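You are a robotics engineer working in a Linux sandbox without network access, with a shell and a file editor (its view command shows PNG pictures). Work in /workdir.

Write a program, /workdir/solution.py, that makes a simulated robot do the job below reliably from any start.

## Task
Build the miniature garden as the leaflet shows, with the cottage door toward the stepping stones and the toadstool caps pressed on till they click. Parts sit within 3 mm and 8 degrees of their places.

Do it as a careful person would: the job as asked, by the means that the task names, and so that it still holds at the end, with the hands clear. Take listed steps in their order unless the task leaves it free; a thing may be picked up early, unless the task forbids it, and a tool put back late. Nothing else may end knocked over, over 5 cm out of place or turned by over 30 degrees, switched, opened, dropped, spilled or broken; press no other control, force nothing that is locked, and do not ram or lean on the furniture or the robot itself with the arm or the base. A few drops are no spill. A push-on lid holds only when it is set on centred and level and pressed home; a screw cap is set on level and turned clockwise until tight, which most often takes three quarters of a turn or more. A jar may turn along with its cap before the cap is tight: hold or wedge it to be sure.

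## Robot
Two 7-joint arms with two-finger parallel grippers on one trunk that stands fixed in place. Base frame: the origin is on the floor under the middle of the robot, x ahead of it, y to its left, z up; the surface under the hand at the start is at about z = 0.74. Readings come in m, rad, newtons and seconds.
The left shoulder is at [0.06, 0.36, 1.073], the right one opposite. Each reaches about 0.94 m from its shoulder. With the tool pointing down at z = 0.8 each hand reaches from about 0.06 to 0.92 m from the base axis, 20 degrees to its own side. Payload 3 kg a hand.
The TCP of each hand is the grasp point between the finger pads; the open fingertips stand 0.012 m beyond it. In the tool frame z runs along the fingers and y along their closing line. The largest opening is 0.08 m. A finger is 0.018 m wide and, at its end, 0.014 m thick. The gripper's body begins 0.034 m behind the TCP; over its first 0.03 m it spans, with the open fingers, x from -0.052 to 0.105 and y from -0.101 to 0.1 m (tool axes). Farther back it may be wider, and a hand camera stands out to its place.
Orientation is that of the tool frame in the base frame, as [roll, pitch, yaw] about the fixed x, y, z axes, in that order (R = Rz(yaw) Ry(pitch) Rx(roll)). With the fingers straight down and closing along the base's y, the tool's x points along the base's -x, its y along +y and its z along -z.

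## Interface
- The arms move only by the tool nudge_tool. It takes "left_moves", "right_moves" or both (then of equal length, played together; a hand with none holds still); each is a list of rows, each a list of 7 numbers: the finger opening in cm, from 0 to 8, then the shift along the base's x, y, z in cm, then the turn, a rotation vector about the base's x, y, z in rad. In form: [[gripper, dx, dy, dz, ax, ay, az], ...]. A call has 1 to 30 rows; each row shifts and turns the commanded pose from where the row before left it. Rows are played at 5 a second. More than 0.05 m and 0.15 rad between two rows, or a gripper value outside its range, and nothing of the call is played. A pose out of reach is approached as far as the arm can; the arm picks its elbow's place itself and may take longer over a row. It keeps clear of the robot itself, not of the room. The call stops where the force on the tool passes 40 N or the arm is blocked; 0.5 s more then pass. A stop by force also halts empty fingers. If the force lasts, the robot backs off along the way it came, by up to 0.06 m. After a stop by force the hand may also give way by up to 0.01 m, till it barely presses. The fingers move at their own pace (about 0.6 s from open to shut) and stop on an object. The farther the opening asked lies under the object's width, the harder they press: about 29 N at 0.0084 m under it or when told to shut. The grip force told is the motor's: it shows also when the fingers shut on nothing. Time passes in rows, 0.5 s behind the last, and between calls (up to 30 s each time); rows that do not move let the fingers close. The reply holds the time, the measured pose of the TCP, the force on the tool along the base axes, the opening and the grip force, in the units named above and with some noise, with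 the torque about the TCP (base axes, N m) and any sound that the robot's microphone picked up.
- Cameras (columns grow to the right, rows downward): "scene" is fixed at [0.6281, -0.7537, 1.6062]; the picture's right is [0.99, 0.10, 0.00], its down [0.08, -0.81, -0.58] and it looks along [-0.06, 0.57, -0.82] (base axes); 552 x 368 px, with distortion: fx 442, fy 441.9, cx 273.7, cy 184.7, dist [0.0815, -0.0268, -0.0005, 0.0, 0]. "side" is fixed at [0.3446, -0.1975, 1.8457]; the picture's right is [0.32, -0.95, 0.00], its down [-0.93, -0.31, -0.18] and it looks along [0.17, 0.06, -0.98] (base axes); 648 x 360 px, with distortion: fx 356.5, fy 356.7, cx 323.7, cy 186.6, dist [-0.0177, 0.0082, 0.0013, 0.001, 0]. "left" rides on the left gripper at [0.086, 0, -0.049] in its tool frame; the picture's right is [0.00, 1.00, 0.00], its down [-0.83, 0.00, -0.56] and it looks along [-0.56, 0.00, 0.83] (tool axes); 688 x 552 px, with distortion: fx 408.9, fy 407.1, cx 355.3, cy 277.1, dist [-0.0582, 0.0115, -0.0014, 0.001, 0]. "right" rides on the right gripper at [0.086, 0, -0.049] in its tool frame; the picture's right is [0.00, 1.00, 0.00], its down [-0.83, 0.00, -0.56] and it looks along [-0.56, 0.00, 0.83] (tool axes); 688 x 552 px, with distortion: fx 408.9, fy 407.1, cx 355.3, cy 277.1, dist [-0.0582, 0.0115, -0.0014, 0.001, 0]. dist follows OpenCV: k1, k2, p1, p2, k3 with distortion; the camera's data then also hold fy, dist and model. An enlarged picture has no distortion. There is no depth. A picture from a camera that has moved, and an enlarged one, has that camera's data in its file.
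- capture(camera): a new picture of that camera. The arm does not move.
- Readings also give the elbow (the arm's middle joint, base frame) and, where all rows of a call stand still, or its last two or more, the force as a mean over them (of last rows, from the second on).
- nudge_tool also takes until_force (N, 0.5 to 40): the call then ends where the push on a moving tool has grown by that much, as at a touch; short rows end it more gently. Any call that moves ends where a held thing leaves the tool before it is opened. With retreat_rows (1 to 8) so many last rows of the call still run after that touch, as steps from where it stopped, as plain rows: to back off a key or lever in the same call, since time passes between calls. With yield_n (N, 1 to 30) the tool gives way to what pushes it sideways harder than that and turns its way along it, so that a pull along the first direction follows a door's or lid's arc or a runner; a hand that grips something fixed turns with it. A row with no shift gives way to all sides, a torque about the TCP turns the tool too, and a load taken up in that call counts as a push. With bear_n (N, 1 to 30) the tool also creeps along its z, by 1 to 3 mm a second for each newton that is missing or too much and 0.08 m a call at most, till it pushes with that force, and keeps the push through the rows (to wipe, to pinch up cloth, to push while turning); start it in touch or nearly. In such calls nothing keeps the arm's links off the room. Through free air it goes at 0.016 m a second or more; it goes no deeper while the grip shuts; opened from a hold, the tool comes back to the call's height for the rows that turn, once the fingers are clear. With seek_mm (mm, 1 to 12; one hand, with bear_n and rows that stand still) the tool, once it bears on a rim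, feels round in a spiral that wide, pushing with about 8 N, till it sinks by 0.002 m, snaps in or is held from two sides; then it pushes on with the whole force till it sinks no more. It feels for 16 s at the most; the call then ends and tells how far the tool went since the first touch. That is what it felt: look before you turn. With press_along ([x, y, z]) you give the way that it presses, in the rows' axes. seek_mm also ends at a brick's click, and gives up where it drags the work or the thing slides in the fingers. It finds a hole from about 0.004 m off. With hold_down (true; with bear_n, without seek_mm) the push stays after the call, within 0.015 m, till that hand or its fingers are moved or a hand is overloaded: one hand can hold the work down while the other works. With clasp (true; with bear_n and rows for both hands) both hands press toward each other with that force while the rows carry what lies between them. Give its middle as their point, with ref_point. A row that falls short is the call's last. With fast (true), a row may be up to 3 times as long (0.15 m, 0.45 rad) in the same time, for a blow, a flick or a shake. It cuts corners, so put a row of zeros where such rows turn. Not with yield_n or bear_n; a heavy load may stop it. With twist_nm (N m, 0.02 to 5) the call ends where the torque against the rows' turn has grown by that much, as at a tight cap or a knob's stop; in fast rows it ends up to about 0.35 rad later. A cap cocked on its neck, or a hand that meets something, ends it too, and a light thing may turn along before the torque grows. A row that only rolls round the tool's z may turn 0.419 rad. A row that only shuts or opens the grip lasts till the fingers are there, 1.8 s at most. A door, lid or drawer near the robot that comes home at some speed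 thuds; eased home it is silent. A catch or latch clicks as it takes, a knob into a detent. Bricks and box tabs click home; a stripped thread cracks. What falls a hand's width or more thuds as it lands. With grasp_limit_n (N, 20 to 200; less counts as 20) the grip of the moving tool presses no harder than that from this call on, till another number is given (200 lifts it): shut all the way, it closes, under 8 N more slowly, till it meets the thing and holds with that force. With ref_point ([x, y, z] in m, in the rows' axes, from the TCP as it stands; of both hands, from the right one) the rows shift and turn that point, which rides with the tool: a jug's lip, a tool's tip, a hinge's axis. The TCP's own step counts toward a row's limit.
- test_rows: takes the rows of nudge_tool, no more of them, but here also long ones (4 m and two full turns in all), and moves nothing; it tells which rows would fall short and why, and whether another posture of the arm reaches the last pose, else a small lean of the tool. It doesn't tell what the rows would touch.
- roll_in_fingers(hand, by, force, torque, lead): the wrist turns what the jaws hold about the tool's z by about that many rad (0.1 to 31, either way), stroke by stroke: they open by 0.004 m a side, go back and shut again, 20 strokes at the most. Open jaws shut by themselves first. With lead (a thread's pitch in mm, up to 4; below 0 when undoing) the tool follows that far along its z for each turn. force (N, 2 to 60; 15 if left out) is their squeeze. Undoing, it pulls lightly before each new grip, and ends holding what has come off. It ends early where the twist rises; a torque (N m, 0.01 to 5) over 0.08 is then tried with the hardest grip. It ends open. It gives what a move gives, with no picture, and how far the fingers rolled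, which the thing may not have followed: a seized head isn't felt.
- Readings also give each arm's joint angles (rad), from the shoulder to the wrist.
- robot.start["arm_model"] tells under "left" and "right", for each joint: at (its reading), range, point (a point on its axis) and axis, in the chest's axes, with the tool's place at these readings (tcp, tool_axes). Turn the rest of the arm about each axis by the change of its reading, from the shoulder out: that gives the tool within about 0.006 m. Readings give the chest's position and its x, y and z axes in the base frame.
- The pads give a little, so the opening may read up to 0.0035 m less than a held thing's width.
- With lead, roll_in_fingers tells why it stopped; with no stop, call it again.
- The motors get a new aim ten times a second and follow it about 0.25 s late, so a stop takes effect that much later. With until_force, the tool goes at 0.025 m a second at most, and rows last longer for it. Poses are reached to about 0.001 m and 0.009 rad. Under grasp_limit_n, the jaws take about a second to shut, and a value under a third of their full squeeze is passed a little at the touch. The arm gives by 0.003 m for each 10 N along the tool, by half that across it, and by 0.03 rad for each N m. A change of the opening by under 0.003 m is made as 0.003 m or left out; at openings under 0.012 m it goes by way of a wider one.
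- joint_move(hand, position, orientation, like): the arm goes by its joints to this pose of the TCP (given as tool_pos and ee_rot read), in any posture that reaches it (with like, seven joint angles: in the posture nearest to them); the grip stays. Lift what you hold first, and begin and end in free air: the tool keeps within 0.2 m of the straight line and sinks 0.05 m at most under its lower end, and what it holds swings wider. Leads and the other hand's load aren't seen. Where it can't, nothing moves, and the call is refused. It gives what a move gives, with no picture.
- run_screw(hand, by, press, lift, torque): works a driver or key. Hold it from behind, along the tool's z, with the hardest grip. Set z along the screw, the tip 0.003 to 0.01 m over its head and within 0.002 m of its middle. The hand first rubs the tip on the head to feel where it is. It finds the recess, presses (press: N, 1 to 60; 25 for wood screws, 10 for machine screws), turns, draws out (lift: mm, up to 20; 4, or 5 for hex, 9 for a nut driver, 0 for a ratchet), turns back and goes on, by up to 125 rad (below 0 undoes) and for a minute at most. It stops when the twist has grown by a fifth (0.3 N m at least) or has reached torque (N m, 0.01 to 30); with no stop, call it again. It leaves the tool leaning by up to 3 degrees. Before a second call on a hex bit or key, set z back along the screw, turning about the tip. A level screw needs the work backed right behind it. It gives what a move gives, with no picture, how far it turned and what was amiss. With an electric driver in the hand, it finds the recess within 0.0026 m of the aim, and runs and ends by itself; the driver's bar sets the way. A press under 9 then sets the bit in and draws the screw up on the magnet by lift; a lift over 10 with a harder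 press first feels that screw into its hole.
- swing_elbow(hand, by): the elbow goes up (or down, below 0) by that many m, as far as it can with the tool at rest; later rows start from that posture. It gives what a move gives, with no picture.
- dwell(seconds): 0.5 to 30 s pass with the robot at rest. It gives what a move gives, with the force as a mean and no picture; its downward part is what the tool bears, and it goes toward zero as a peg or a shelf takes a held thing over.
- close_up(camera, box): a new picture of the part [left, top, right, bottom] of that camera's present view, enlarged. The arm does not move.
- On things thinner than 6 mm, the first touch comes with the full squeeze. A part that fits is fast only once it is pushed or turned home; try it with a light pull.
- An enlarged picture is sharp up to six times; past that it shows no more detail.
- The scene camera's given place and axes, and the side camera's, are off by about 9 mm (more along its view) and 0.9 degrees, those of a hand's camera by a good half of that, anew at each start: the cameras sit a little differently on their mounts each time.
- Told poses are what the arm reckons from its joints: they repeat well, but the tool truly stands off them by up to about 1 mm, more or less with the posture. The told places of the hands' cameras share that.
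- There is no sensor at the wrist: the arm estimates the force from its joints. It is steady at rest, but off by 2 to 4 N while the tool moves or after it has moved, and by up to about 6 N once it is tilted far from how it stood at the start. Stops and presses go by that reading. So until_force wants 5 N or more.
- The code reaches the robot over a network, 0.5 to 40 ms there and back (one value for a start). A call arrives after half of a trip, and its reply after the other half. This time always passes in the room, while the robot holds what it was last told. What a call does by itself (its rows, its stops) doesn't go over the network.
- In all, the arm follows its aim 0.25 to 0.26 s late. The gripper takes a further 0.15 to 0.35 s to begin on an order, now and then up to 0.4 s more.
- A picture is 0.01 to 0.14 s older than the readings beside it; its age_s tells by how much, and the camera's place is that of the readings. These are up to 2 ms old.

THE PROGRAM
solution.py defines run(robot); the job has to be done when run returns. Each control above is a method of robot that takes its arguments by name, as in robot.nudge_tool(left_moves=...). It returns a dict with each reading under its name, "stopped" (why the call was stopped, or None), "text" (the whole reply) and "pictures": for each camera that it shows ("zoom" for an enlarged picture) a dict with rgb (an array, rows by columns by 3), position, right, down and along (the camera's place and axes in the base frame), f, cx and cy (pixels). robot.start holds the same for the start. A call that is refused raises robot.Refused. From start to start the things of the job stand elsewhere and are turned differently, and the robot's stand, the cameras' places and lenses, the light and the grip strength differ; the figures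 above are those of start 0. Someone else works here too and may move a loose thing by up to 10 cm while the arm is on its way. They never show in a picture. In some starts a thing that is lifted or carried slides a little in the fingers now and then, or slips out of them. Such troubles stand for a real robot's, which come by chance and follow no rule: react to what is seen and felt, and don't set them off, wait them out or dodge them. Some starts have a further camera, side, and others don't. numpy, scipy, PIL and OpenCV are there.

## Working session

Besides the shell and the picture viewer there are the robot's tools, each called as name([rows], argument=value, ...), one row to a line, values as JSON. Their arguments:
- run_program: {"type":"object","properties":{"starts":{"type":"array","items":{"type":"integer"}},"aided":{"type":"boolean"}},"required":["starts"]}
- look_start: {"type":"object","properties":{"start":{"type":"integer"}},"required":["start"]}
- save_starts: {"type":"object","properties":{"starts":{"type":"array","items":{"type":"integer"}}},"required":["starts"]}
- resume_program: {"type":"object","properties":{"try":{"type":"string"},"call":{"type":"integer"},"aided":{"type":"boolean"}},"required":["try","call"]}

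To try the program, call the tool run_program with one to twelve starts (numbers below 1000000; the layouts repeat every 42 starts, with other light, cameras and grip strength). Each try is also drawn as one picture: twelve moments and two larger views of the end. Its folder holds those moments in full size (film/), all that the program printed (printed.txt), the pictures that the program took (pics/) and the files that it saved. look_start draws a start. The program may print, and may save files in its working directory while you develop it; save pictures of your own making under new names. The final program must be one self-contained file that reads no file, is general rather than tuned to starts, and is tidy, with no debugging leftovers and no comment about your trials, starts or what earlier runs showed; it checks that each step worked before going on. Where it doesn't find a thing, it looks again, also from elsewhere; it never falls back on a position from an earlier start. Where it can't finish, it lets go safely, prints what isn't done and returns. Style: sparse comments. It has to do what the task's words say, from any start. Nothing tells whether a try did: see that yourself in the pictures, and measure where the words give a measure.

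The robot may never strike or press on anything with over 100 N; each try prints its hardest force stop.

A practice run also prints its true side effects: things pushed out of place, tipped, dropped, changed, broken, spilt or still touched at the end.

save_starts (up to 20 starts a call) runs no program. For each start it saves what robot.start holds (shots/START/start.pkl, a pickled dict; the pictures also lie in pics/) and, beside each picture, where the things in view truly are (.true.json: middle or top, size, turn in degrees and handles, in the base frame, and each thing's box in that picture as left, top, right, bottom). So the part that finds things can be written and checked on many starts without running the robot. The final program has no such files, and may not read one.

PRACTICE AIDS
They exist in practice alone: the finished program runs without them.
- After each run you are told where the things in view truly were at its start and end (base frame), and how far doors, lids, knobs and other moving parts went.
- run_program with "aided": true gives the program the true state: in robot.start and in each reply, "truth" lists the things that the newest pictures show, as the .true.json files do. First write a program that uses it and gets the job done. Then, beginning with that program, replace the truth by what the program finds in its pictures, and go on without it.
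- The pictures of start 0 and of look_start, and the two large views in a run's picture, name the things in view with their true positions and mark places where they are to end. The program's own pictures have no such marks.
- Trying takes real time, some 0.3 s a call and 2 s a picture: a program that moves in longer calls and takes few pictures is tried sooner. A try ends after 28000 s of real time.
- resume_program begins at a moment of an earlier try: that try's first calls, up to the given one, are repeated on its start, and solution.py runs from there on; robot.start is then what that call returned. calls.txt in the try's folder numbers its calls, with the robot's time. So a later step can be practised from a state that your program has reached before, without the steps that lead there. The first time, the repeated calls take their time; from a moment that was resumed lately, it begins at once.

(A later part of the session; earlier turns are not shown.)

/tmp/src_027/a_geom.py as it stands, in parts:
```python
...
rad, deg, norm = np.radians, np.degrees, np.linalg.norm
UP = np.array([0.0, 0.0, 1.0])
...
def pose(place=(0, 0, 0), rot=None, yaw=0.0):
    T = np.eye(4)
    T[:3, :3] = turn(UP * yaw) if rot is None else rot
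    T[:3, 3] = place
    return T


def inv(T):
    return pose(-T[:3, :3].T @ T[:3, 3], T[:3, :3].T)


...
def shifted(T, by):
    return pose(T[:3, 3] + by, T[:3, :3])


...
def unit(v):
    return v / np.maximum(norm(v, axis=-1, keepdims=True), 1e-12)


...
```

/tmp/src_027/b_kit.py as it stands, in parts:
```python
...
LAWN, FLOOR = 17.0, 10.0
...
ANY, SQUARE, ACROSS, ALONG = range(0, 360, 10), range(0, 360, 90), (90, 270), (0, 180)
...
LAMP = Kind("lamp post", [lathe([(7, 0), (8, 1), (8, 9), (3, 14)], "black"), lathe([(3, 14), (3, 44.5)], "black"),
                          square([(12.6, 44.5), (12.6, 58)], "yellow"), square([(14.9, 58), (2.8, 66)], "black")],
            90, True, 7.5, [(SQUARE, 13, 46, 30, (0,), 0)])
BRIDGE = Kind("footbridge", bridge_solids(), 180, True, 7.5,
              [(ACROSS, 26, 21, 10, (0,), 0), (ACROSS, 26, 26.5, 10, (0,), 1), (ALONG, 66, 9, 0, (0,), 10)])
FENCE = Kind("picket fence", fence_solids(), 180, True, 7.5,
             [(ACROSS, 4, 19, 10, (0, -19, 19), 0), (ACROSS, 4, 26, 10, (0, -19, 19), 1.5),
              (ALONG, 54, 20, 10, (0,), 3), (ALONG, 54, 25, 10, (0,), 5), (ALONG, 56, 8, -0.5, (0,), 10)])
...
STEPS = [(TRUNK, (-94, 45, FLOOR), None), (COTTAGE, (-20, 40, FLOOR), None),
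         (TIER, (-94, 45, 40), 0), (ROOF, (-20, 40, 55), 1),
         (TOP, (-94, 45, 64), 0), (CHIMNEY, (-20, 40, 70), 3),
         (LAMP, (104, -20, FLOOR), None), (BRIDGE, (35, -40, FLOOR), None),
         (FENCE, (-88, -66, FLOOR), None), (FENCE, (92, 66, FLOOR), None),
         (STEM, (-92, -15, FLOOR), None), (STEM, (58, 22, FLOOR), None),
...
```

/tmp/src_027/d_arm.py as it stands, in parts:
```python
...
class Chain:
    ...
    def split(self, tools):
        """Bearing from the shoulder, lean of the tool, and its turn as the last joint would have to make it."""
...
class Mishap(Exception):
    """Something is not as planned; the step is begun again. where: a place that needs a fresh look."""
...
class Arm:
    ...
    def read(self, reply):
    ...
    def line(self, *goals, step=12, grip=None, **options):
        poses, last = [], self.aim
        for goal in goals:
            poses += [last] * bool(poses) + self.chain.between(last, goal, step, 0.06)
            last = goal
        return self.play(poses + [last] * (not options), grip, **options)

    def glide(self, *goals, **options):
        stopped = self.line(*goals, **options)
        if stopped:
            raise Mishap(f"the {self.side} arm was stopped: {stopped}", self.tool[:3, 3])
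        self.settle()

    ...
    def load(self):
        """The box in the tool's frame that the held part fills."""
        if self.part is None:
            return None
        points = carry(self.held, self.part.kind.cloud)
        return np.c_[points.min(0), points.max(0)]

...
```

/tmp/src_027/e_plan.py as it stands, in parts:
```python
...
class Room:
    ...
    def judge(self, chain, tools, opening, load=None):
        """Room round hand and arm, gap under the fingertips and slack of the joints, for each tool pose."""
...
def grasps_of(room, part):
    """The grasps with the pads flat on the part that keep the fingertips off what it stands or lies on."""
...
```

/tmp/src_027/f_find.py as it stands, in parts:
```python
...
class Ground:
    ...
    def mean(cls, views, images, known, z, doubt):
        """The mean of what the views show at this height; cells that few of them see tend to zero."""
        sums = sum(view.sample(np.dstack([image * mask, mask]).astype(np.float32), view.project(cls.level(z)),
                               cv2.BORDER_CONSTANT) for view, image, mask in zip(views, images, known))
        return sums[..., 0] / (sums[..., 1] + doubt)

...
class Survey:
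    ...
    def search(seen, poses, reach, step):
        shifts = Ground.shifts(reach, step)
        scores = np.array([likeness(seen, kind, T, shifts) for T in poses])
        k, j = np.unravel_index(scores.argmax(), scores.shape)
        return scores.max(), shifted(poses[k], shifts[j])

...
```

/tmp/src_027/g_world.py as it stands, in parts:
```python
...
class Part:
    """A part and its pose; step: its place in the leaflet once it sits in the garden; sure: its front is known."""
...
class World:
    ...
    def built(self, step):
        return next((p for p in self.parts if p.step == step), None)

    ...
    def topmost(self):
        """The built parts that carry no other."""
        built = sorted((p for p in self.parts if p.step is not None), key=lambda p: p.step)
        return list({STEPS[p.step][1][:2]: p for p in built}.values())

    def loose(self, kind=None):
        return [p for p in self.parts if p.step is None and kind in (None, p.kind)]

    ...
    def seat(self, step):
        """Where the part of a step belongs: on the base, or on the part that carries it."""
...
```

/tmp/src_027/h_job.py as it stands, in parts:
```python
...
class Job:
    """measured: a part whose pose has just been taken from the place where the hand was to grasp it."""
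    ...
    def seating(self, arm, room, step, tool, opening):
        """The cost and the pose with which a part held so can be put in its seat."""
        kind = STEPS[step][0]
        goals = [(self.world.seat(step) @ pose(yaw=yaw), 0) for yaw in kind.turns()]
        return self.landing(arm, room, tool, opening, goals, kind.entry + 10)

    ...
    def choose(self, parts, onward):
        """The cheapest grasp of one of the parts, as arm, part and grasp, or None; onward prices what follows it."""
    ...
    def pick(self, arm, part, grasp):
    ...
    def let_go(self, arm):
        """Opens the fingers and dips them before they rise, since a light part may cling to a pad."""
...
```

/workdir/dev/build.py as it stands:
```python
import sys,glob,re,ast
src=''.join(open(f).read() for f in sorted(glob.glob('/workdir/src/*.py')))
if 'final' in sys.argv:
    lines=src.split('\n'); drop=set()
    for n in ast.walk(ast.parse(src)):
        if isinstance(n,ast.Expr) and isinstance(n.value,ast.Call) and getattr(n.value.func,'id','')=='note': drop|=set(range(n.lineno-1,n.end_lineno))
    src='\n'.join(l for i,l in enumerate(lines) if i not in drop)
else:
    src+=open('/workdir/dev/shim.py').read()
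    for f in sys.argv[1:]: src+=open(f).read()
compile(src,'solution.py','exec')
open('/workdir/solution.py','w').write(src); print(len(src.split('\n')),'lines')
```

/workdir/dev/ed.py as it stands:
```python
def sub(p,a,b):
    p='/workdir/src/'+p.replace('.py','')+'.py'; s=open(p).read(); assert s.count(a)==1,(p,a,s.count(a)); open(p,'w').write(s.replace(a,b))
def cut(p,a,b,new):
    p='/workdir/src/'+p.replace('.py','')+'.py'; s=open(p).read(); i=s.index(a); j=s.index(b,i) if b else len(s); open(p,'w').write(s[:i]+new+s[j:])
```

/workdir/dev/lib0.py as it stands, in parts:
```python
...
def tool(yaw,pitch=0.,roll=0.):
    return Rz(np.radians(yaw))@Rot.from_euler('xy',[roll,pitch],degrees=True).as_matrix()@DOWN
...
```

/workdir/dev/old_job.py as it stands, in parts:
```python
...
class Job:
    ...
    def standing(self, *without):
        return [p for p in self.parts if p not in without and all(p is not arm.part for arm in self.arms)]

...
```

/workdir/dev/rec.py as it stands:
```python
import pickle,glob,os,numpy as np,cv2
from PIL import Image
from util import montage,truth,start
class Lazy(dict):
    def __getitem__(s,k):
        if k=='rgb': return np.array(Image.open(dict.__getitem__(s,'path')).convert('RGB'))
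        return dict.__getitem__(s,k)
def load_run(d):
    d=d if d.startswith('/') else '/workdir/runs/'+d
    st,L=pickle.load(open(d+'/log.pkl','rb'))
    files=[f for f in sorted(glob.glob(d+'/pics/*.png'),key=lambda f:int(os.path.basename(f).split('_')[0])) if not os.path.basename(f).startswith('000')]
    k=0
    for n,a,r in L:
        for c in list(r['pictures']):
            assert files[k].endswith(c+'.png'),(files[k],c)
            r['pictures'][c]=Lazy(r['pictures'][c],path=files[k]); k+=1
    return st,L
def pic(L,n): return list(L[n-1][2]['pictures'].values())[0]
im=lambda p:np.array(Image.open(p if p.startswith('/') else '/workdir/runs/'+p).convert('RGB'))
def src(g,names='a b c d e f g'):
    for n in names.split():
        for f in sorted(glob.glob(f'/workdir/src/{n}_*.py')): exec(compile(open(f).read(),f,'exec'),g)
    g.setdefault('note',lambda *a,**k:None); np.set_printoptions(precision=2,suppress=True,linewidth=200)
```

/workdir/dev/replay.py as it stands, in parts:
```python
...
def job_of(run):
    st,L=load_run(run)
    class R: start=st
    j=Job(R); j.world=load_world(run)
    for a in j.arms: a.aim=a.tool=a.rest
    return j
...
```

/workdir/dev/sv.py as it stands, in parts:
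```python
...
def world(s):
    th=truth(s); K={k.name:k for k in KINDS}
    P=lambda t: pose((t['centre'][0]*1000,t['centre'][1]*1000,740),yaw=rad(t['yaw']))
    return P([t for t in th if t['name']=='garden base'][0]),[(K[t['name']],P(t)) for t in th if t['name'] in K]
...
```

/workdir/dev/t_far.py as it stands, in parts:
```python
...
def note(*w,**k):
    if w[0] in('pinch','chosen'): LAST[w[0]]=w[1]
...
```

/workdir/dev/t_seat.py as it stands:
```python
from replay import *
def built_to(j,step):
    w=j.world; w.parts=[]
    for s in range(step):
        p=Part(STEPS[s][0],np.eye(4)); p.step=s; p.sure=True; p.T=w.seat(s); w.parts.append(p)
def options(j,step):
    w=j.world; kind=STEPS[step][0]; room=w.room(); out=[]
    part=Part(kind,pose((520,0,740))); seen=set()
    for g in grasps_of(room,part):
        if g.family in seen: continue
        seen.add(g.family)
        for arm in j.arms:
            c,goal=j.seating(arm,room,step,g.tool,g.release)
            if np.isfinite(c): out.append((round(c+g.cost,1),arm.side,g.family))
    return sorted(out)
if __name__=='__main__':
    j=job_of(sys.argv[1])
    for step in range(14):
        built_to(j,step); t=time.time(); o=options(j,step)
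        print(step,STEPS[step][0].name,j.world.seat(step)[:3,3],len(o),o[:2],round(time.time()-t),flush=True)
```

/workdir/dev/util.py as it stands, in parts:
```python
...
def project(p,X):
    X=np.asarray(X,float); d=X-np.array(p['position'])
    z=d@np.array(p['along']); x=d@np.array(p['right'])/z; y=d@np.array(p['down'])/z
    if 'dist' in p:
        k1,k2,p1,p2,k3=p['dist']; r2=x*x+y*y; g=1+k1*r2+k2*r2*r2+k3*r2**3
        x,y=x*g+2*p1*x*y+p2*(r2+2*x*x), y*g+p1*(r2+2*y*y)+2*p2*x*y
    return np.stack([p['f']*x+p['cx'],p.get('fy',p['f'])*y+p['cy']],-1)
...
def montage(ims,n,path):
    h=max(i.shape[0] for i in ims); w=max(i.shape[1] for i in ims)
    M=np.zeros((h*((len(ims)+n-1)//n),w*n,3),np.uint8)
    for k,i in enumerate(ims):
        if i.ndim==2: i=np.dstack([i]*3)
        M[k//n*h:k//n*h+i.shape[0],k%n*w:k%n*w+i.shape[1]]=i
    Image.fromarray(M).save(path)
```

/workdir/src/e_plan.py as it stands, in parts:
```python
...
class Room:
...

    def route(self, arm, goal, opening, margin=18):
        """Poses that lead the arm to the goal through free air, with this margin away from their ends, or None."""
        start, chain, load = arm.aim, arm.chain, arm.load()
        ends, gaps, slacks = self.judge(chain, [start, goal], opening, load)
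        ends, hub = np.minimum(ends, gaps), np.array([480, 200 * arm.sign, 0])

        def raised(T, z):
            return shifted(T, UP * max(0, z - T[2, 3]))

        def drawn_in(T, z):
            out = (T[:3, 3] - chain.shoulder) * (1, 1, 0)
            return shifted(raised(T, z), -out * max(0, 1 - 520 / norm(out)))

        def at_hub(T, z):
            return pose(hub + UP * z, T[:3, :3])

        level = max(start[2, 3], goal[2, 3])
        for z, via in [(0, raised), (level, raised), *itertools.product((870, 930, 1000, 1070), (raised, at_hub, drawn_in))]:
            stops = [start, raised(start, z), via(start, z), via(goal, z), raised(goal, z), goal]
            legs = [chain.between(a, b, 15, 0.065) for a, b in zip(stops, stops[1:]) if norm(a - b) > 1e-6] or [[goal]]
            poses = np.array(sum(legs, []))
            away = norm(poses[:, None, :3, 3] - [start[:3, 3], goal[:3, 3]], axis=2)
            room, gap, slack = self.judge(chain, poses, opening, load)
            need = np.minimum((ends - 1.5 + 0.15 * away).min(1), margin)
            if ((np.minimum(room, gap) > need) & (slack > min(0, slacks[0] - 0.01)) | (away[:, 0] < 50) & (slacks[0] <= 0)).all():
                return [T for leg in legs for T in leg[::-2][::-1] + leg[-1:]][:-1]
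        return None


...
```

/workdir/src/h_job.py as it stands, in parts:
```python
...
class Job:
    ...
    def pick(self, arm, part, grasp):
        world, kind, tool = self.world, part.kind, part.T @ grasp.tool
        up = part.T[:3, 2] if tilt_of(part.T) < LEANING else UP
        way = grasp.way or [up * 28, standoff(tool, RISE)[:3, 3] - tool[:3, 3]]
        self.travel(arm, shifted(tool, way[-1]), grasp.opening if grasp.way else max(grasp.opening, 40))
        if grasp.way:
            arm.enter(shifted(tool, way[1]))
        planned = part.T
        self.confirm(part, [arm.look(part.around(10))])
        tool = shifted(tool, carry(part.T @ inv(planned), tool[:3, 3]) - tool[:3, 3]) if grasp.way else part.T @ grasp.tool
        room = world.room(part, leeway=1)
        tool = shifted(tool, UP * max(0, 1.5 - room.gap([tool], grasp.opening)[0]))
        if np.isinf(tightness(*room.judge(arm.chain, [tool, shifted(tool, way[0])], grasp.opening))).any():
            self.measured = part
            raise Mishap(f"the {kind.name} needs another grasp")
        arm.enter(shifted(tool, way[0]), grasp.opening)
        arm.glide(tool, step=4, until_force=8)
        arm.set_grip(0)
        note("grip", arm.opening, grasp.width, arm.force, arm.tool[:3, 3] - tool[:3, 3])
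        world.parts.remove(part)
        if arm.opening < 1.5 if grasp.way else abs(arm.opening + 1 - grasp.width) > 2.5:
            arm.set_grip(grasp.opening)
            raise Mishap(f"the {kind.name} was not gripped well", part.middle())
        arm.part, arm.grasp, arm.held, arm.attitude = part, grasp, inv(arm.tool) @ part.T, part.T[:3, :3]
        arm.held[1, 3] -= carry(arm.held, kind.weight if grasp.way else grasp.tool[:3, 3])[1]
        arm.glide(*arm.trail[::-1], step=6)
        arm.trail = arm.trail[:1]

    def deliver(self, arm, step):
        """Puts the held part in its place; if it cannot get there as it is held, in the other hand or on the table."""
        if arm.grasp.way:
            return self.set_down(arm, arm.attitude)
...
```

View /tmp/m.png

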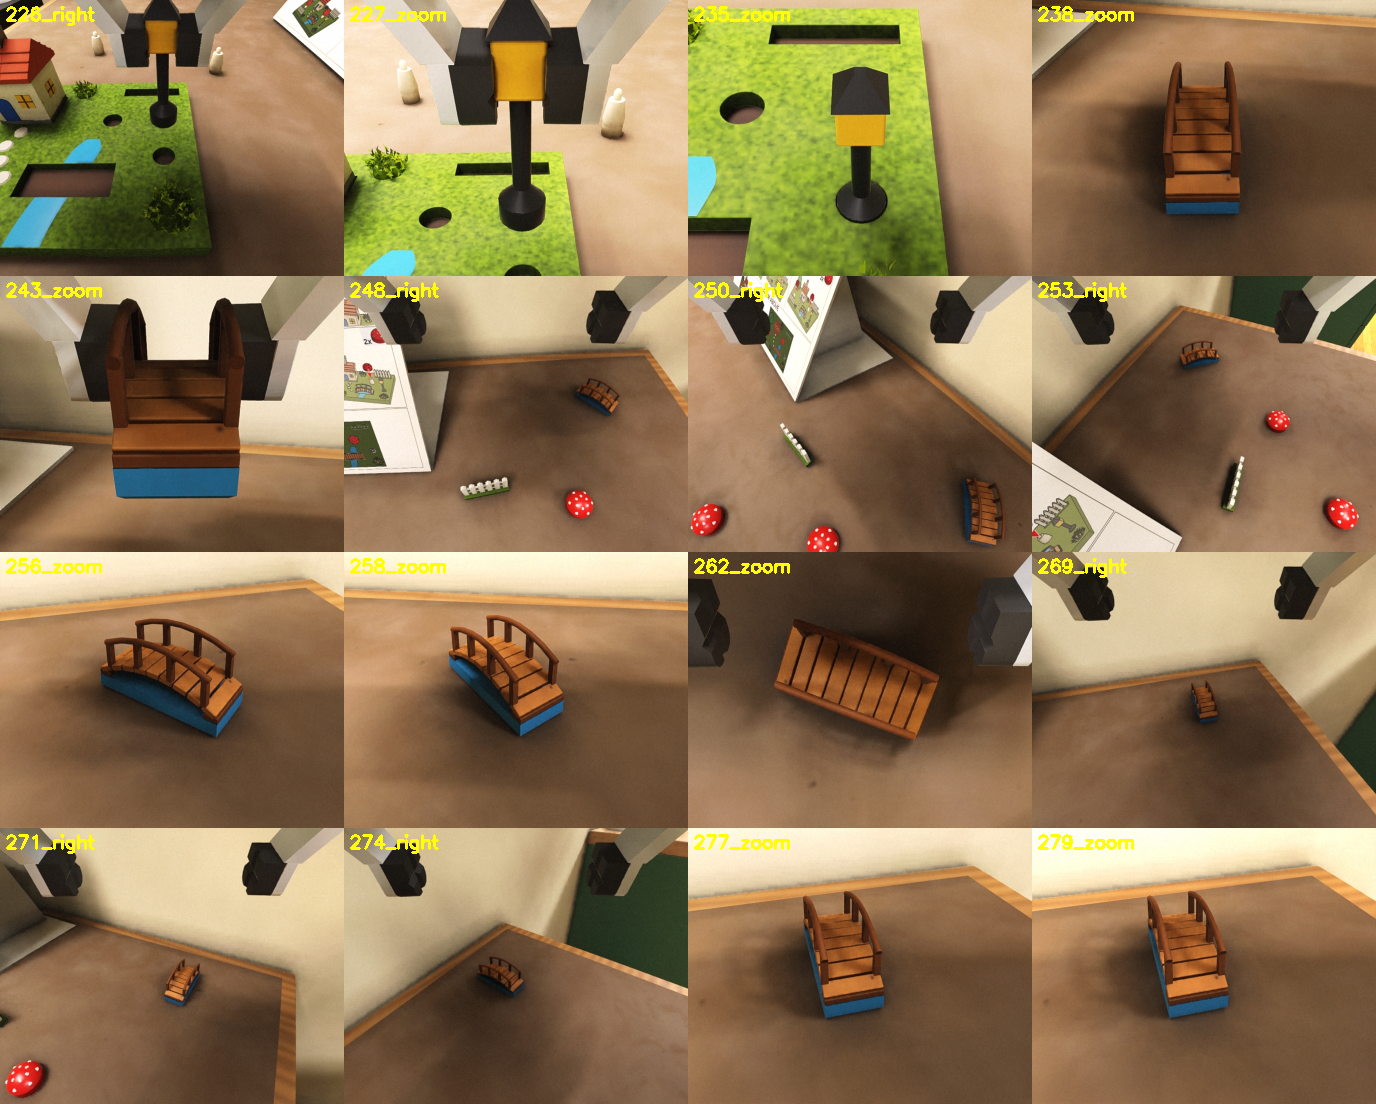

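```bash
cd /workdir/dev; ls /workdir/pics | head -20; python3 - <<'E'
from rec import *
import util
ims=[]
for run,o in (('029_start41',(0.909,-0.0244,0.745)),('029_start34',(0.8473,-0.113,0.745))):
  st,L=load_run(run)
  for n,(name,k,r) in enumerate(L):
    for c,p in r['pictures'].items():
        o=np.array(o); u=np.array([0,-1,0.]); v=np.array([0.1485,0,0.257]); v/=np.linalg.norm(v)
        U,V=np.meshgrid(np.linspace(-.21,.21,700),np.linspace(.297,0,495))
        q=util.project(p,o+U[...,None]*u+V[...,None]*v).astype(np.float32)
        inside=((q>0)&(q<(688,552))).all(-1).mean(); size=np.linalg.norm(q[250,0]-q[250,-1])
        if inside>0.3: ims.append((inside,cv2.remap(p['rgb'],q[...,0],q[...,1],cv2.INTER_CUBIC))); print(run,n,round(inside,2),round(size))
ims.sort(key=lambda x:-x[0]); montage([i for _,i in ims[:4]],2,'/tmp/m2.png')
E
```

```text
029_start41 6 0.57 412
029_start41 10 0.44 705
029_start41 12 0.42 700
029_start41 14 0.3 642
029_start41 25 0.58 405
029_start41 29 0.77 437
029_start41 31 0.42 700
029_start41 33 0.32 2800
029_start34 4 0.36 451
029_start34 6 0.69 434
029_start34 12 0.45 387
029_start34 25 0.62 420
```

View /tmp/m2.png

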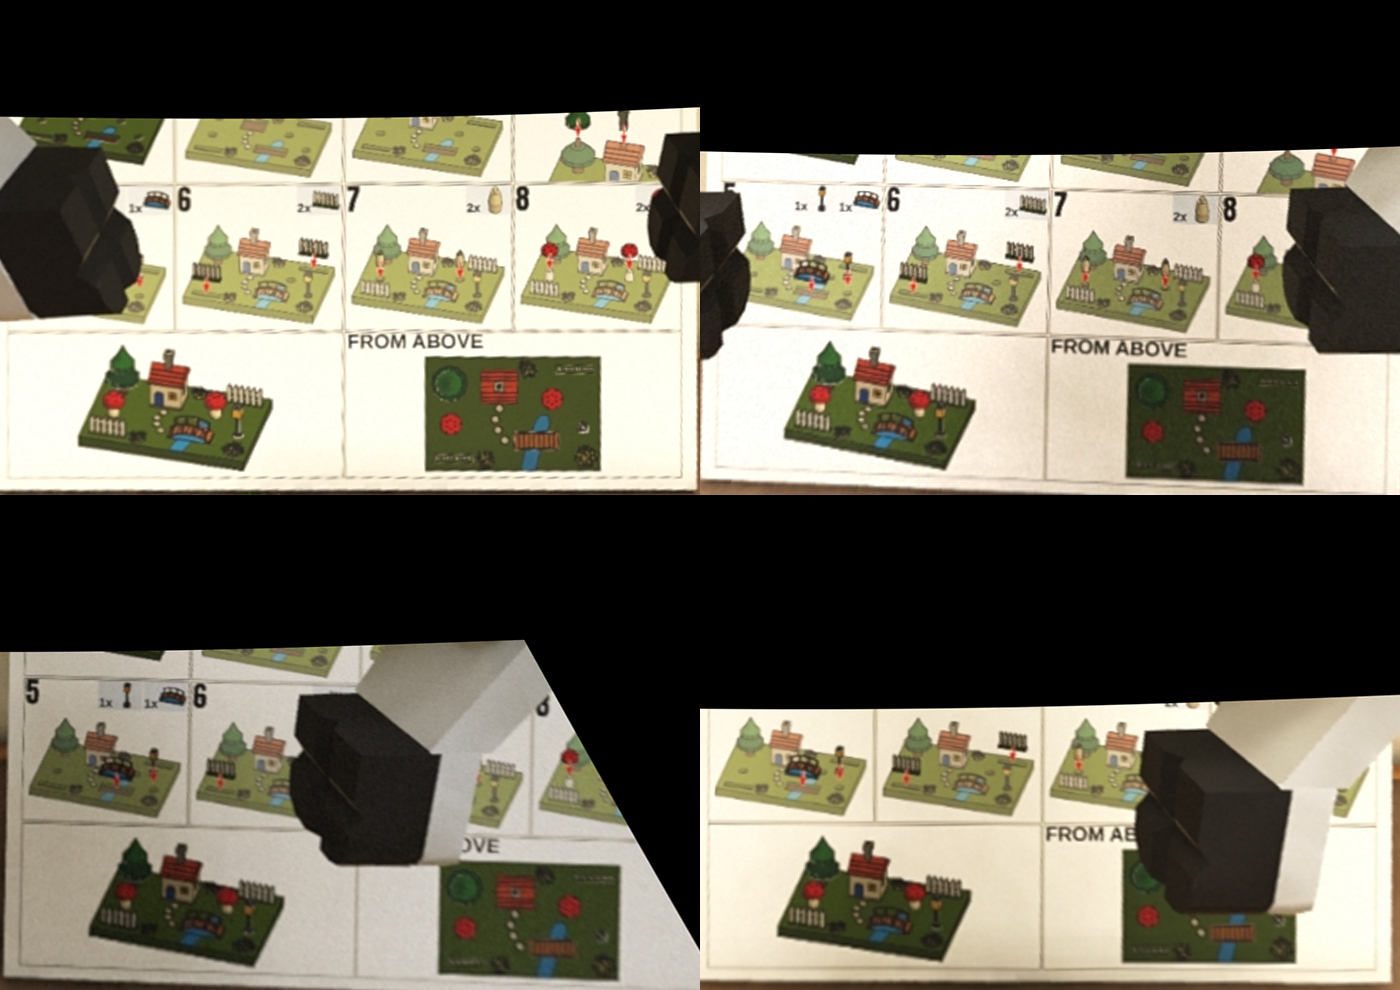

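```bash
cd /workdir/dev; python3 - <<'E'
from ed import sub
sub('b_kit','(LAMP, (104, -20, FLOOR), None), (BRIDGE, (35, -40, FLOOR), None),','(BRIDGE, (35, -40, FLOOR), None), (LAMP, (104, -20, FLOOR), None),')
sub('b_kit','''[(ACROSS, 26, 21, 10, (0,), 0), (ACROSS, 26, 26.5, 10, (0,), 1), (ALONG, 66, 9, 0, (0,), 10)])''','''[(ACROSS, 26, 21, 10, (0,), 0), (ACROSS, 26, 26.5, 10, (0,), 1),
               (ALONG, 56, 22, 15, (-11.5, 11.5), 6), (ALONG, 66, 9, 0, (0,), 10)])''')
E
python3 t_seat.py 029_start41 | sed -n 7,8p; cat > t_slips.py <<'E'
import glob,re,pickle,numpy as np
np.set_printoptions(precision=0,suppress=True,linewidth=200)
for f in sorted(glob.glob('/workdir/runs/*/notes.txt')):
    lines=open(f).read().split('\n'); L=None; kind=None
    for i,l in enumerate(lines):
        if ' STEP ' in l: kind=l.split(' ',3)[3]
        if 'stopped' in l and 'left the tool' in l and 'MISHAP' not in l:
            try: L=L or pickle.load(open(f.replace('notes.txt','log.pkl'),'rb'))[1]
            except Exception: continue
            n=int(l.split()[0]); name,k,r=L[n-1]; side='left' if 'left_moves' in k else 'right'
            prev=next(x[2] for x in L[:n-1][::-1] if side+'_tool_pos' in x[2])
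            a,b=np.array(prev[side+'_tool_pos'])*1000,np.array(r[side+'_tool_pos'])*1000
            s=next((x for x in lines[i:i+400] if (' doubtful '+kind in x) or (' sighting '+kind in x and float(x.split()[-1])>1.3)),None)
            if s:
                p=np.array(re.search(r'\[([^\]]*)\]',s)[1].split(),float)
                print(f.split('/')[3],f'{kind:15s}','row',re.search(r'row (\d+)',l)[1],'from',a,'stop',b,'found',p,'tilt',s.split()[-2],'dist',round(np.linalg.norm(p[:2]-b[:2])))
E
python3 t_slips.py | awk '!s[$2 $3 $4 $5 $6 $7 $8 $9]++' | cut -c1-170 | tail -45
```

```text
6 footbridge [834.34 -60.57 750.  ] 7 [(np.float64(7.2), 'right', (56, 22, -10, -11.5, 0)), (np.float64(7.4), 'right', (56, 22, 10, 11.5, 0))] 1
7 lamp post [821.6   10.13 750.  ] 9 [(np.float64(1.3), 'left', (13, 46, -20, 0, 0)), (np.float64(1.6), 'left', (13, 46, 20, 0, 0))] 0
012_start16 picket fence    row 10 from [ 559. -314.  841.] stop [ 576. -182.  932.] found [ 558. -220.  746.] tilt 96.52 dist 42
013_start16 lower fir tier  row 6 from [806. 296. 754.] stop [806. 296. 782.] found [807. 297. 740.] tilt 0.0 dist 1
013_start18 cottage         row 25 from [578.  58. 845.] stop [552. -15. 870.] found [556.  43. 739.] tilt 0.0 dist 58
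014_start12 cottage         row 9 from [483. -43. 846.] stop [700. -26. 831.] found [662. -29. 757.] tilt 0.0 dist 38
014_start12 picket fence    row 6 from [450. -18. 794.] stop [450. -17. 788.] found [478. -17. 739.] tilt 0.0 dist 28
015_start15 cottage         row 7 from [558.  -3. 830.] stop [ 450. -114.  829.] found [479. -93. 739.] tilt 0.0 dist 35
015_start15 cottage         row 7 from [571. -17. 956.] stop [546. -20. 952.] found [579. -19. 781.] tilt 90.13 dist 33
016_start16 cottage roof    row 7 from [781.  54. 757.] stop [781.  54. 788.] found [780.  54. 739.] tilt 0.0 dist 1
016_start16 chimney         row 11 from [606. 394. 845.] stop [576.  95. 884.] found [550. 123. 745.] tilt 88.27 dist 39
016_start46 picket fence    row 16 from [ 802. -495.  843.] stop [ 708. -328.  831.] found [ 717. -348.  739.] tilt 0.0 dist 22
016_start54 picket fence    row 13 from [ 591. -300.  839.] stop [ 634. -204.  931.] found [ 713. -281.  745.] tilt 97.31 dist 111
020_start55 cottage roof    row 4 from [700.  63. 829.] stop [597.  32. 840.] found [648.  40. 739.] tilt 0.0 dist 51
021_start84 picket fence    row 5 from [ 838. -428.  859.] stop [ 833. -422.  930.] found [ 782. -430.  746.] tilt 97.17 dist 51
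021_start87 lower fir tier  row 1 from [ 659. -247.  760.] stop [ 658. -247.  760.] found [ 656. -220.  739.] tilt 0.0 dist 27
022_start133 cottage         row 22 from [927. 278. 767.] stop [903. 303. 864.] found [914. 312. 739.] tilt 0.0 dist 14
022_start85 chimney         row 9 from [373. 122. 842.] stop [488. -58. 891.] found [443. -19. 745.] tilt 86.28 dist 60
022_start85 toadstool stem  row 14 from [ 943. -377.  772.] stop [ 939. -422.  790.] found [ 950. -396.  750.] tilt 92.16 dist 27
024_start22 picket fence    row 11 from [ 600. -558. 1102.] stop [ 480. -288.  995.] found [ 641. -251.  746.] tilt 99.29 dist 165
026_start106 cottage roof    row 6 from [420. 477. 829.] stop [425. 350. 842.] found [463. 379. 739.] tilt 0.0 dist 48
026_start64 lower fir tier  row 4 from [478. 378. 827.] stop [428. 309. 849.] found [457. 349. 740.] tilt 0.0 dist 49
026_start64 toadstool stem  row 4 from [ 590. -296.  833.] stop [ 586. -286.  870.] found [ 472. -280.  747.] tilt 86.67 dist 115
```

```bash
cd /workdir/dev; python3 - <<'E'
from ed import sub
sub('h_job','''        arm.glide(*arm.trail[::-1], step=6)
        arm.trail = arm.trail[:1]

    def deliver(self''','''        arm.glide(*arm.trail[::-1], step=6)
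        arm.trail = []
        for goal in world.room().inward(arm):
            arm.glide(goal, step=24)

    def deliver(self''')
sub('e_plan','''    def route(self, arm, goal''','''    def inward(self, arm):
        """The pose, if any, to which a loaded hand can come straight in from the rim of its reach, where a drop is final."""
        out = (arm.aim[:3, 3] - arm.chain.shoulder) * (1, 1, 0)
        poses = [shifted(arm.aim, -unit(out) * d) for d in np.arange(0, max(norm(out) - 640, 1), 15)]
        room, gap, slack = self.judge(arm.chain, poses, arm.opening, arm.load())
        room = np.minimum(room, gap)
        free = (room > min(room[0] - 1, 18)) & (slack > min(slack[0] - 0.01, 0.1))
        return poses[4:np.argmin([*free, False])][-1:]

    def route(self, arm, goal''')
E
cat > t_seatmc.py <<'E'
from t_seat import *
j=job_of('029_start41'); w=j.world
def first(j,step):
    w=j.world; kind=STEPS[step][0]; room=w.room(); seen=set()
    for g in sorted(grasps_of(room,Part(kind,pose((400,0,2000)))),key=lambda g:g.cost):
        if g.family in seen: continue
        seen.add(g.family)
        for arm in j.arms:
            if np.isfinite(j.seating(arm,room,step,g.tool,g.release)[0]): return g
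for n in eval(sys.argv[1]):
    rng=np.random.default_rng(n); lx=rng.choice([815,865,908]); ly=rng.uniform(-150,60); yaw=rng.uniform(-180,180)
    if n%2: yaw=rng.choice([-90,90,0,180])+rng.uniform(-10,10)
    half=130*abs(np.cos(rad(yaw)))+85*abs(np.sin(rad(yaw)))
    w.base=pose((lx-half-rng.uniform(18,70),ly+rng.uniform(-90,90),740),yaw=rad(yaw)); w.leaflets=[pose((lx,ly,740))]; w.wall=lx+200; w.clutter=[]
    bad=[]
    for step in range(14):
        built_to(j,step)
        if first(j,step) is None: bad.append((step,STEPS[step][0].name,w.seat(step)[:2,3].round().tolist()))
    print(n,'leaflet',lx,'base',w.base[:2,3].round(),round(yaw),bad,flush=True)
E
(timeout 550 python3 t_seatmc.py "range(0,24)" > /tmp/a.txt &) ; timeout 550 python3 t_seatmc.py "range(24,48)" > /tmp/b.txt; sleep 15; cat /tmp/a.txt /tmp/b.txt
```

```text
0 leaflet 908 base [742. -37.] -165 []
1 leaflet 865 base [689.  36.] 9 []
2 leaflet 908 base [756. -69.] 113 []
3 leaflet 908 base [ 796. -112.] -88 [(9, 'picket fence', [865.0, -202.0])]
4 leaflet 908 base [745. -23.] 171 [(8, 'picket fence', [841.0, 29.0]), (10, 'toadstool stem', [838.0, -22.0])]
5 leaflet 908 base [751.  -1.] 176 [(8, 'picket fence', [844.0, 58.0]), (10, 'toadstool stem', [844.0, 7.0])]
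6 leaflet 865 base [677.  10.] -47 []
7 leaflet 908 base [737. 106.] -5 []
8 leaflet 908 base [717. 124.] -65 []
9 leaflet 865 base [672. -15.] 186 []
10 leaflet 908 base [ 746. -104.] 118 []
11 leaflet 815 base [684.  32.] -99 []
12 leaflet 865 base [710.  22.] -112 []
13 leaflet 908 base [749. 110.] 175 [(8, 'picket fence', [843.0, 168.0])]
14 leaflet 815 base [633. -49.] 73 []
15 leaflet 908 base [718. -42.] -9 []
16 leaflet 865 base [674. -38.] -146 []
17 leaflet 908 base [ 745. -137.] 177 [(8, 'picket fence', [836.0, -75.0]), (10, 'toadstool stem', [838.0, -126.0])]
18 leaflet 908 base [777.  85.] -79 [(9, 'picket fence', [860.0, 8.0])]
19 leaflet 865 base [727.  84.] 81 []
20 leaflet 908 base [710. -70.] -136 []
21 leaflet 815 base [623.  64.] 172 []
22 leaflet 908 base [ 701. -115.] -148 []
23 leaflet 815 base [623.  48.] -8 []
24 leaflet 865 base [666. -53.] 27 []
25 leaflet 865 base [ 756. -205.] -93 [(9, 'picket fence', [818.0, -300.0])]
26 leaflet 908 base [699. -44.] -156 []
27 leaflet 815 base [614. -32.] -4 []
28 leaflet 865 base [748. -45.] 96 []
29 leaflet 908 base [ 788. -130.] -95 []
30 leaflet 815 base [611.  -9.] -147 []
31 leaflet 865 base [ 681. -219.] 179 []
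32 leaflet 908 base [721.   4.] -44 [(9, 'picket fence', [833.0, -13.0])]
33 leaflet 908 base [764. -56.] 85 []
34 leaflet 815 base [672.  30.] -93 []
35 leaflet 815 base [ 688. -144.] 99 []
36 leaflet 865 base [671. -33.] 142 [(8, 'picket fence', [781.0, -36.0])]
37 leaflet 815 base [645. -20.] 4 []
38 leaflet 815 base [656. -20.] 79 []
39 leaflet 908 base [724.  16.] -4 []
40 leaflet 865 base [692.  30.] 159 []
41 leaflet 865 base [664. -16.] 187 []
42 leaflet 815 base [ 613. -131.] 129 []
43 leaflet 865 base [ 677. -190.] 7 []
44 leaflet 908 base [ 684. -157.] -34 []
45 leaflet 908 base [725.  11.] 6 []
46 leaflet 865 base [712. -56.] -82 []
47 leaflet 815 base [606. -24.] -8 []
```

```bash
cd /workdir/dev; sed -i 's/^    bad=\[\]$/    w.base=shifted(w.base,eval(sys.argv[2]) if len(sys.argv)>2 else 0); bad=[]/' t_seatmc.py; (timeout 550 python3 t_seatmc.py "[3,4,5,13,17,18,25,32,36]" "(-42,0,0)" > /tmp/a.txt &) ; timeout 550 python3 t_seatmc.py "[3,4,5,13,17,18,25,32,36]" "(-20,0,0)" > /tmp/b.txt; sleep 5; cat /tmp/a.txt /tmp/b.txt
```

```text
3 leaflet 908 base [ 754. -112.] -88 []
4 leaflet 908 base [703. -23.] 171 []
5 leaflet 908 base [709.  -1.] 176 []
13 leaflet 908 base [707. 110.] 175 []
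17 leaflet 908 base [ 703. -137.] 177 []
18 leaflet 908 base [735.  85.] -79 [(9, 'picket fence', [818.0, 8.0])]
25 leaflet 865 base [ 714. -205.] -93 []
32 leaflet 908 base [679.   4.] -44 []
36 leaflet 865 base [629. -33.] 142 []
3 leaflet 908 base [ 776. -112.] -88 [(9, 'picket fence', [845.0, -202.0])]
4 leaflet 908 base [725. -23.] 171 [(8, 'picket fence', [821.0, 29.0])]
5 leaflet 908 base [731.  -1.] 176 [(8, 'picket fence', [824.0, 58.0])]
13 leaflet 908 base [729. 110.] 175 []
17 leaflet 908 base [ 725. -137.] 177 []
18 leaflet 908 base [757.  85.] -79 [(9, 'picket fence', [840.0, 8.0])]
25 leaflet 865 base [ 736. -205.] -93 []
32 leaflet 908 base [701.   4.] -44 []
36 leaflet 865 base [651. -33.] 142 []
```

```bash
cd /workdir/dev; python3 - <<'E'
s=open('t_seatmc.py').read()
s=s.replace("if first(j,step) is None: bad.append((step,STEPS[step][0].name,w.seat(step)[:2,3].round().tolist()))","""if first(j,step) is None:
            plan=j.choose([w.built(6)],lambda *a:0) if step>6 else None
            bad.append((step,STEPS[step][0].name,w.seat(step)[:2,3].round().tolist(),plan and plan[2].family))""")
open('t_seatmc.py','w').write(s)
E
(timeout 560 python3 t_seatmc.py "[3,4,5,13,17,18,25,32,36]+list(range(48,70))" > /tmp/a.txt &) ; timeout 560 python3 t_seatmc.py "range(70,105)" > /tmp/b.txt; sleep 5; cat /tmp/a.txt /tmp/b.txt | grep -v '\[\]$'; cat /tmp/a.txt /tmp/b.txt | wc -l
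```

```text
3 leaflet 908 base [ 796. -112.] -88 [(9, 'picket fence', [865.0, -202.0], (26, 21, -10, 0, 90))]
4 leaflet 908 base [745. -23.] 171 [(8, 'picket fence', [841.0, 29.0], (26, 21, -10, 0, 90)), (10, 'toadstool stem', [838.0, -22.0], (26, 21, -10, 0, 90))]
5 leaflet 908 base [751.  -1.] 176 [(8, 'picket fence', [844.0, 58.0], (26, 21, -10, 0, 90)), (10, 'toadstool stem', [844.0, 7.0], (26, 21, -10, 0, 90))]
13 leaflet 908 base [749. 110.] 175 [(8, 'picket fence', [843.0, 168.0], (26, 21, -10, 0, 90))]
17 leaflet 908 base [ 745. -137.] 177 [(8, 'picket fence', [836.0, -75.0], (26, 21, -10, 0, 90)), (10, 'toadstool stem', [838.0, -126.0], (26, 21, -10, 0, 90))]
18 leaflet 908 base [777.  85.] -79 [(9, 'picket fence', [860.0, 8.0], (26, 21, -10, 0, 90))]
25 leaflet 865 base [ 756. -205.] -93 [(9, 'picket fence', [818.0, -300.0], (26, 21, -10, 0, 90))]
32 leaflet 908 base [721.   4.] -44 [(9, 'picket fence', [833.0, -13.0], (26, 21, -10, 0, 90))]
36 leaflet 865 base [671. -33.] 142 [(8, 'picket fence', [781.0, -36.0], (26, 21, -10, 0, 90))]
53 leaflet 908 base [781.  31.] -81 [(9, 'picket fence', [860.0, -50.0], (26, 21, -10, 0, 90))]
58 leaflet 865 base [746.  97.] -92 [(9, 'picket fence', [808.0, 2.0], (26, 21, -10, 0, 90))]
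100 leaflet 908 base [774.  61.] -76 [(9, 'picket fence', [860.0, -13.0], (26, 21, -10, 0, 90))]
63
```

```bash
cd /workdir/dev; python3 - <<'E'
from ed import sub
sub('g_world','''        if T is not None:
            for part in self.parts:
                if part.step is not None:
                    part.T = T @ inv(self.base) @ part.T
            self.base = T
        return T is not None
''','''        if T is not None:
            self.move_base(T)
        return T is not None

    def move_base(self, T):
        for part in self.parts:
            if part.step is not None:
                part.T = T @ inv(self.base) @ part.T
        self.base = T
''')
sub('g_world','''    def room(self, without=None, blind=0, leeway=0, extra=()):''','''    def room(self, without=(), blind=0, leeway=0, extra=()):''')
sub('g_world','''for p in self.parts if p is not without]
        clouds +=''','''for p in self.parts if p not in without]
        clouds +=''')
sub('h_job','room = self.world.room(part)\n','room = self.world.room([part])\n')
sub('h_job','self.world.room(part), None','self.world.room([part]), None')
sub('h_job','world.room(part, leeway=1)','world.room([part], leeway=1)')
sub('h_job','self.world.room(cap)','self.world.room([cap])')
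sub('h_job','''    def staging(self''','''    def attainable(self, step):
        """Whether there is any grasp with which a hand gets to the step's seat."""
        room = self.world.room(self.world.loose())
        grasps = {grasp.family: grasp for grasp in grasps_of(room, Part(STEPS[step][0], ALOFT))}
        return any(np.isfinite(self.seating(arm, room, step, grasp.tool, grasp.release)[0])
                   for grasp in sorted(grasps.values(), key=lambda grasp: grasp.cost) for arm in self.arms)

    def staging(self''')
sub('e_plan','Part(kind, pose(UP * 2000))','Part(kind, ALOFT)')
sub('e_plan','''counts as standing.
''','''counts as standing.
ALOFT = pose(UP * 2000)  # A pose at which nothing is in a hand's way.
''')
sub('h_job','''        if plan is None:
            for part in parts:
''','''        if plan is None:
            if not self.drawn and not self.attainable(step):
                self.draw_garden()
            for part in parts:
''')
sub('h_job','''        self.pick(*plan)
        return plan[0]
''','''        arm = self.take_hold(*plan)
        arm.glide(*arm.trail[::-1], step=6)
        arm.trail = []
        for goal in world.room().inward(arm):
            arm.glide(goal, step=24)
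        return arm

    def draw_garden(self):
        """Slides the garden a little toward the robot, holding it by the footbridge in its slot."""
        world = self.world
        plan = self.choose([part for part in world.topmost() if part.kind is BRIDGE], lambda *_: 0)
        if plan is not None:
            arm = self.take_hold(*plan)
            self.drawn, before = True, arm.tool
            arm.line(shifted(arm.aim, (-42, 0, 0)), step=3, until_force=20)
            note("drawn", arm.tool[:3, 3] - before[:3, 3], arm.force)
            world.parts.append(arm.part)
            world.move_base(shifted(world.base, (arm.tool - before)[:3, 3] * (1, 1, 0)))
            self.let_go(arm)
            raise Mishap("the garden had to be drawn nearer", world.base[:3, 3])
''')
sub('h_job','    def pick(self, arm, part, grasp):','    def take_hold(self, arm, part, grasp):')
sub('h_job','''        arm.glide(*arm.trail[::-1], step=6)
        arm.trail = []
        for goal in world.room().inward(arm):
            arm.glide(goal, step=24)

    def deliver''','''        return arm

    def deliver''')
sub('h_job','''        self.inspected, self.measured, self.searches, self.redone = False, None, 0, collections.Counter()
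''','''        self.inspected, self.drawn, self.measured = False, False, None
        self.searches, self.redone = 0, collections.Counter()
''')
sub('h_job','''    """measured: a part whose pose has just been taken from the place where the hand was to grasp it."""
''','''    """The work of both arms.

    measured: a part whose pose has just been taken from the place where the hand was to grasp it;
    drawn: whether the garden has been slid toward the robot, which may happen only once.
    """
''')
E
grep -n "\.room(" ../src/*.py | cut -c1-150; grep -n "pick\b" ../src/*.py *.py | head; cat > x_draw.py <<'E'

_att, _choose = Job.attainable, Job.choose
def _attainable(self, step):
    return False if step == 8 else _att(self, step)
def _choose2(self, parts, onward):
    return None if not self.drawn and parts and parts[0].kind is FENCE else _choose(self, parts, onward)
Job.attainable, Job.choose = _attainable, _choose2
E
cd ..; python3 dev/build.py dev/x_draw.py
```

```text
../src/h_job.py:31:        room = self.world.room(blind=blind, extra=[] if other.parked() else [other.cloud()])
../src/h_job.py:51:        bearing, room, tools = arm.bearing(target), self.world.room(blind=blind), []
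../src/h_job.py:209:        room = self.world.room(self.world.loose())
../src/h_job.py:235:            room = self.world.room([part])
../src/h_job.py:255:        room, best, least = self.world.room([part]), None, np.inf
../src/h_job.py:295:        for goal in world.room().inward(arm):
../src/h_job.py:334:        room = world.room([part], leeway=1)
../src/h_job.py:357:        room, hold = self.world.room(leeway=1), (inv(arm.held), arm.grasp.release)
../src/h_job.py:411:        kind, room = arm.part.kind, self.world.room()
../src/h_job.py:444:            if moved or np.isinf(prices(self.world.room(leeway=1.5), arm.chain, [tool], arm.grasp.release, kind.entry + 10)[0]):
../src/h_job.py:481:        cost = prices(self.world.room([cap]), arm.chain, tools, 0, 10) + [0.1 * norm(turn_of(T @ inv(arm.aim))) for T in tools]
old_job.py:108:        """The cheapest way to bring one of the parts to the goal in one go: (cost, part, arm, pick, place)."""
old_job.py:118:                pick = prices(self.room(part), arm.chain, usable, part.T, self.rise(part), [g.opening for g in usable])
old_job.py:119:                for cost, grasp in zip(pick, usable):
old_job.py:131:    def pick(self, arm, part, grasp):
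old_job.py:184:            cost, part, arm, pick, place = best
old_job.py:185:            note("STEP", step, kind.name, arm.side, cost, pick.family)
old_job.py:187:                self.pick(arm, part, pick)
x_pinch.py:30:                self.pick(*plan)
2307 lines
```

run_program(starts=[41,35], aided=true)

```text
start 41: the program ran to its end; ended at 2130 s after 701 calls; force stops 0; side effects: none; picture: runs/030_start41/film.png
truly, at the start (base frame, m): garden base middle [0.791, -0.091, 0.752], turned 84.0 degrees; cottage middle [0.548, -0.076, 0.766], turned 156.0 degrees; footbridge middle [0.874, -0.295, 0.758], turned -130.0 degrees; picket fence middle [0.644, -0.094, 0.758], turned -75.0 degrees; picket fence middle [0.601, -0.273, 0.758], turned 56.0 degrees; fir trunk middle [0.714, 0.179, 0.774], turned -86.0 degrees; toadstool stem middle [0.819, -0.358, 0.757], turned -67.0 degrees; toadstool stem middle [0.783, -0.43, 0.757], turned 2.0 degrees; lamp post middle [0.795, 0.228, 0.773], turned -100.0 degrees; cottage roof middle [0.639, 0.126, 0.755], turned 103.0 degrees; chimney middle [0.455, 0.031, 0.759], turned 176.0 degrees; lower fir tier middle [0.799, 0.316, 0.752], turned -91.0 degrees; fir top middle [0.607, 0.239, 0.761], turned 19.0 degrees; toadstool cap middle [0.898, -0.402, 0.749], turned 64.0 degrees; toadstool cap middle [0.756, -0.31, 0.749], turned 61.0 degrees; spout middle [0.66, 0.445, 0.754], turned -90.0 degrees
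truly, at the end (base frame, m): garden base middle [0.791, -0.091, 0.752], turned 84.0 degrees; cottage middle [0.749, -0.107, 0.776], turned 84.0 degrees; footbridge middle [0.835, -0.06, 0.768], turned -96.0 degrees; picket fence middle [0.509, 0.01, 0.758], turned -85.0 degrees; picket fence middle [0.654, -0.043, 0.745], turned -53.0 degrees; fir trunk middle [0.737, -0.181, 0.784], turned -132.0 degrees; toadstool stem middle [0.819, -0.358, 0.757], turned -67.0 degrees; toadstool stem middle [0.783, -0.43, 0.757], turned 2.0 degrees; lamp post middle [0.822, 0.01, 0.783], turned -100.0 degrees; cottage roof middle [0.75, -0.106, 0.81], turned 84.0 degrees; chimney middle [0.75, -0.106, 0.829], turned 174.0 degrees; lower fir tier middle [0.737, -0.181, 0.792], turned -56.0 degrees; fir top middle [0.736, -0.181, 0.825], turned 5.0 degrees; toadstool cap middle [0.898, -0.402, 0.749], turned 64.0 degrees; toadstool cap middle [0.756, -0.31, 0.749], turned 61.0 degrees; smallest slate middle [0.645, 0.515, 0.745], turned -90.0 degrees
Trying again: the picket fence was not gripped well.
Trying again: the picket fence was not gripped well.
Stopped: too many attempts have failed.
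Not done: picket fence, picket fence, toadstool stem, toadstool stem, toadstool cap, toadstool cap
VERDICT ['picket fence [240.  14.  98.]', 'picket fence [95. 14. 98.]', 'toadstool stem [175.  10.   0.]'] 6 [1.35 0.   4.  ]
real time 3307 cpu 1146

start 35: the program ran to its end; ended at 1337 s after 568 calls; force stops 0; side effects: none; picture: runs/030_start35/film.png
truly, at the start (base frame, m): garden base middle [0.709, -0.011, 0.752], turned -180.0 degrees; cottage middle [0.673, 0.184, 0.766], turned 13.0 degrees; footbridge middle [0.52, -0.167, 0.758], turned 39.0 degrees; picket fence middle [0.907, -0.308, 0.758], turned -144.0 degrees; picket fence middle [0.75, -0.371, 0.758], turned 138.0 degrees; fir trunk middle [0.75, 0.19, 0.774], turned -62.0 degrees; toadstool stem middle [0.664, -0.314, 0.757], turned -75.0 degrees; toadstool stem middle [0.687, -0.158, 0.757], turned 127.0 degrees; lamp post middle [0.767, 0.141, 0.773], turned -59.0 degrees; cottage roof middle [0.785, 0.3, 0.755], turned -131.0 degrees; chimney middle [0.617, 0.155, 0.759], turned 3.0 degrees; lower fir tier middle [0.511, 0.079, 0.752], turned -39.0 degrees; fir top middle [0.878, -0.069, 0.761], turned 71.0 degrees; toadstool cap middle [0.808, -0.193, 0.749], turned 138.0 degrees; toadstool cap middle [0.437, -0.126, 0.749], turned -120.0 degrees; spout middle [0.66, 0.445, 0.754], turned -90.0 degrees
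truly, at the end (base frame, m): garden base middle [0.674, -0.009, 0.752], turned -178.0 degrees; cottage middle [0.696, -0.048, 0.776], turned -178.0 degrees; footbridge middle [0.638, 0.03, 0.768], turned -179.0 degrees; picket fence middle [0.584, -0.078, 0.768], turned 2.0 degrees; picket fence middle [0.76, 0.059, 0.768], turned 2.0 degrees; fir trunk middle [0.77, -0.051, 0.784], turned -55.0 degrees; toadstool stem middle [0.766, 0.009, 0.767], turned -8.0 degrees; toadstool stem middle [0.617, -0.033, 0.767], turned 38.0 degrees; lamp post middle [0.57, 0.008, 0.783], turned 1.0 degrees; cottage roof middle [0.697, -0.048, 0.81], turned -178.0 degrees; chimney middle [0.697, -0.048, 0.829], turned -88.0 degrees; lower fir tier middle [0.771, -0.051, 0.792], turned -48.0 degrees; fir top middle [0.771, -0.05, 0.825], turned -58.0 degrees; toadstool cap middle [0.617, -0.033, 0.788], turned 144.0 degrees; toadstool cap middle [0.766, 0.009, 0.788], turned -16.0 degrees; smallest slate middle [0.645, 0.515, 0.745], turned -90.0 degrees
Trying again: the right arm was stopped: stopped in row 11 (right hand): the held thing left the tool; the commanded pose is now the measured one.
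Trying again: the right arm was stopped: stopped in row 7 (right hand): the held thing left the tool; the commanded pose is now the measured one.
Trying again: the garden had to be drawn nearer.
The garden is built.
VERDICT ok 0 [1.64 0.   1.  ]
real time 2132 cpu 481
```

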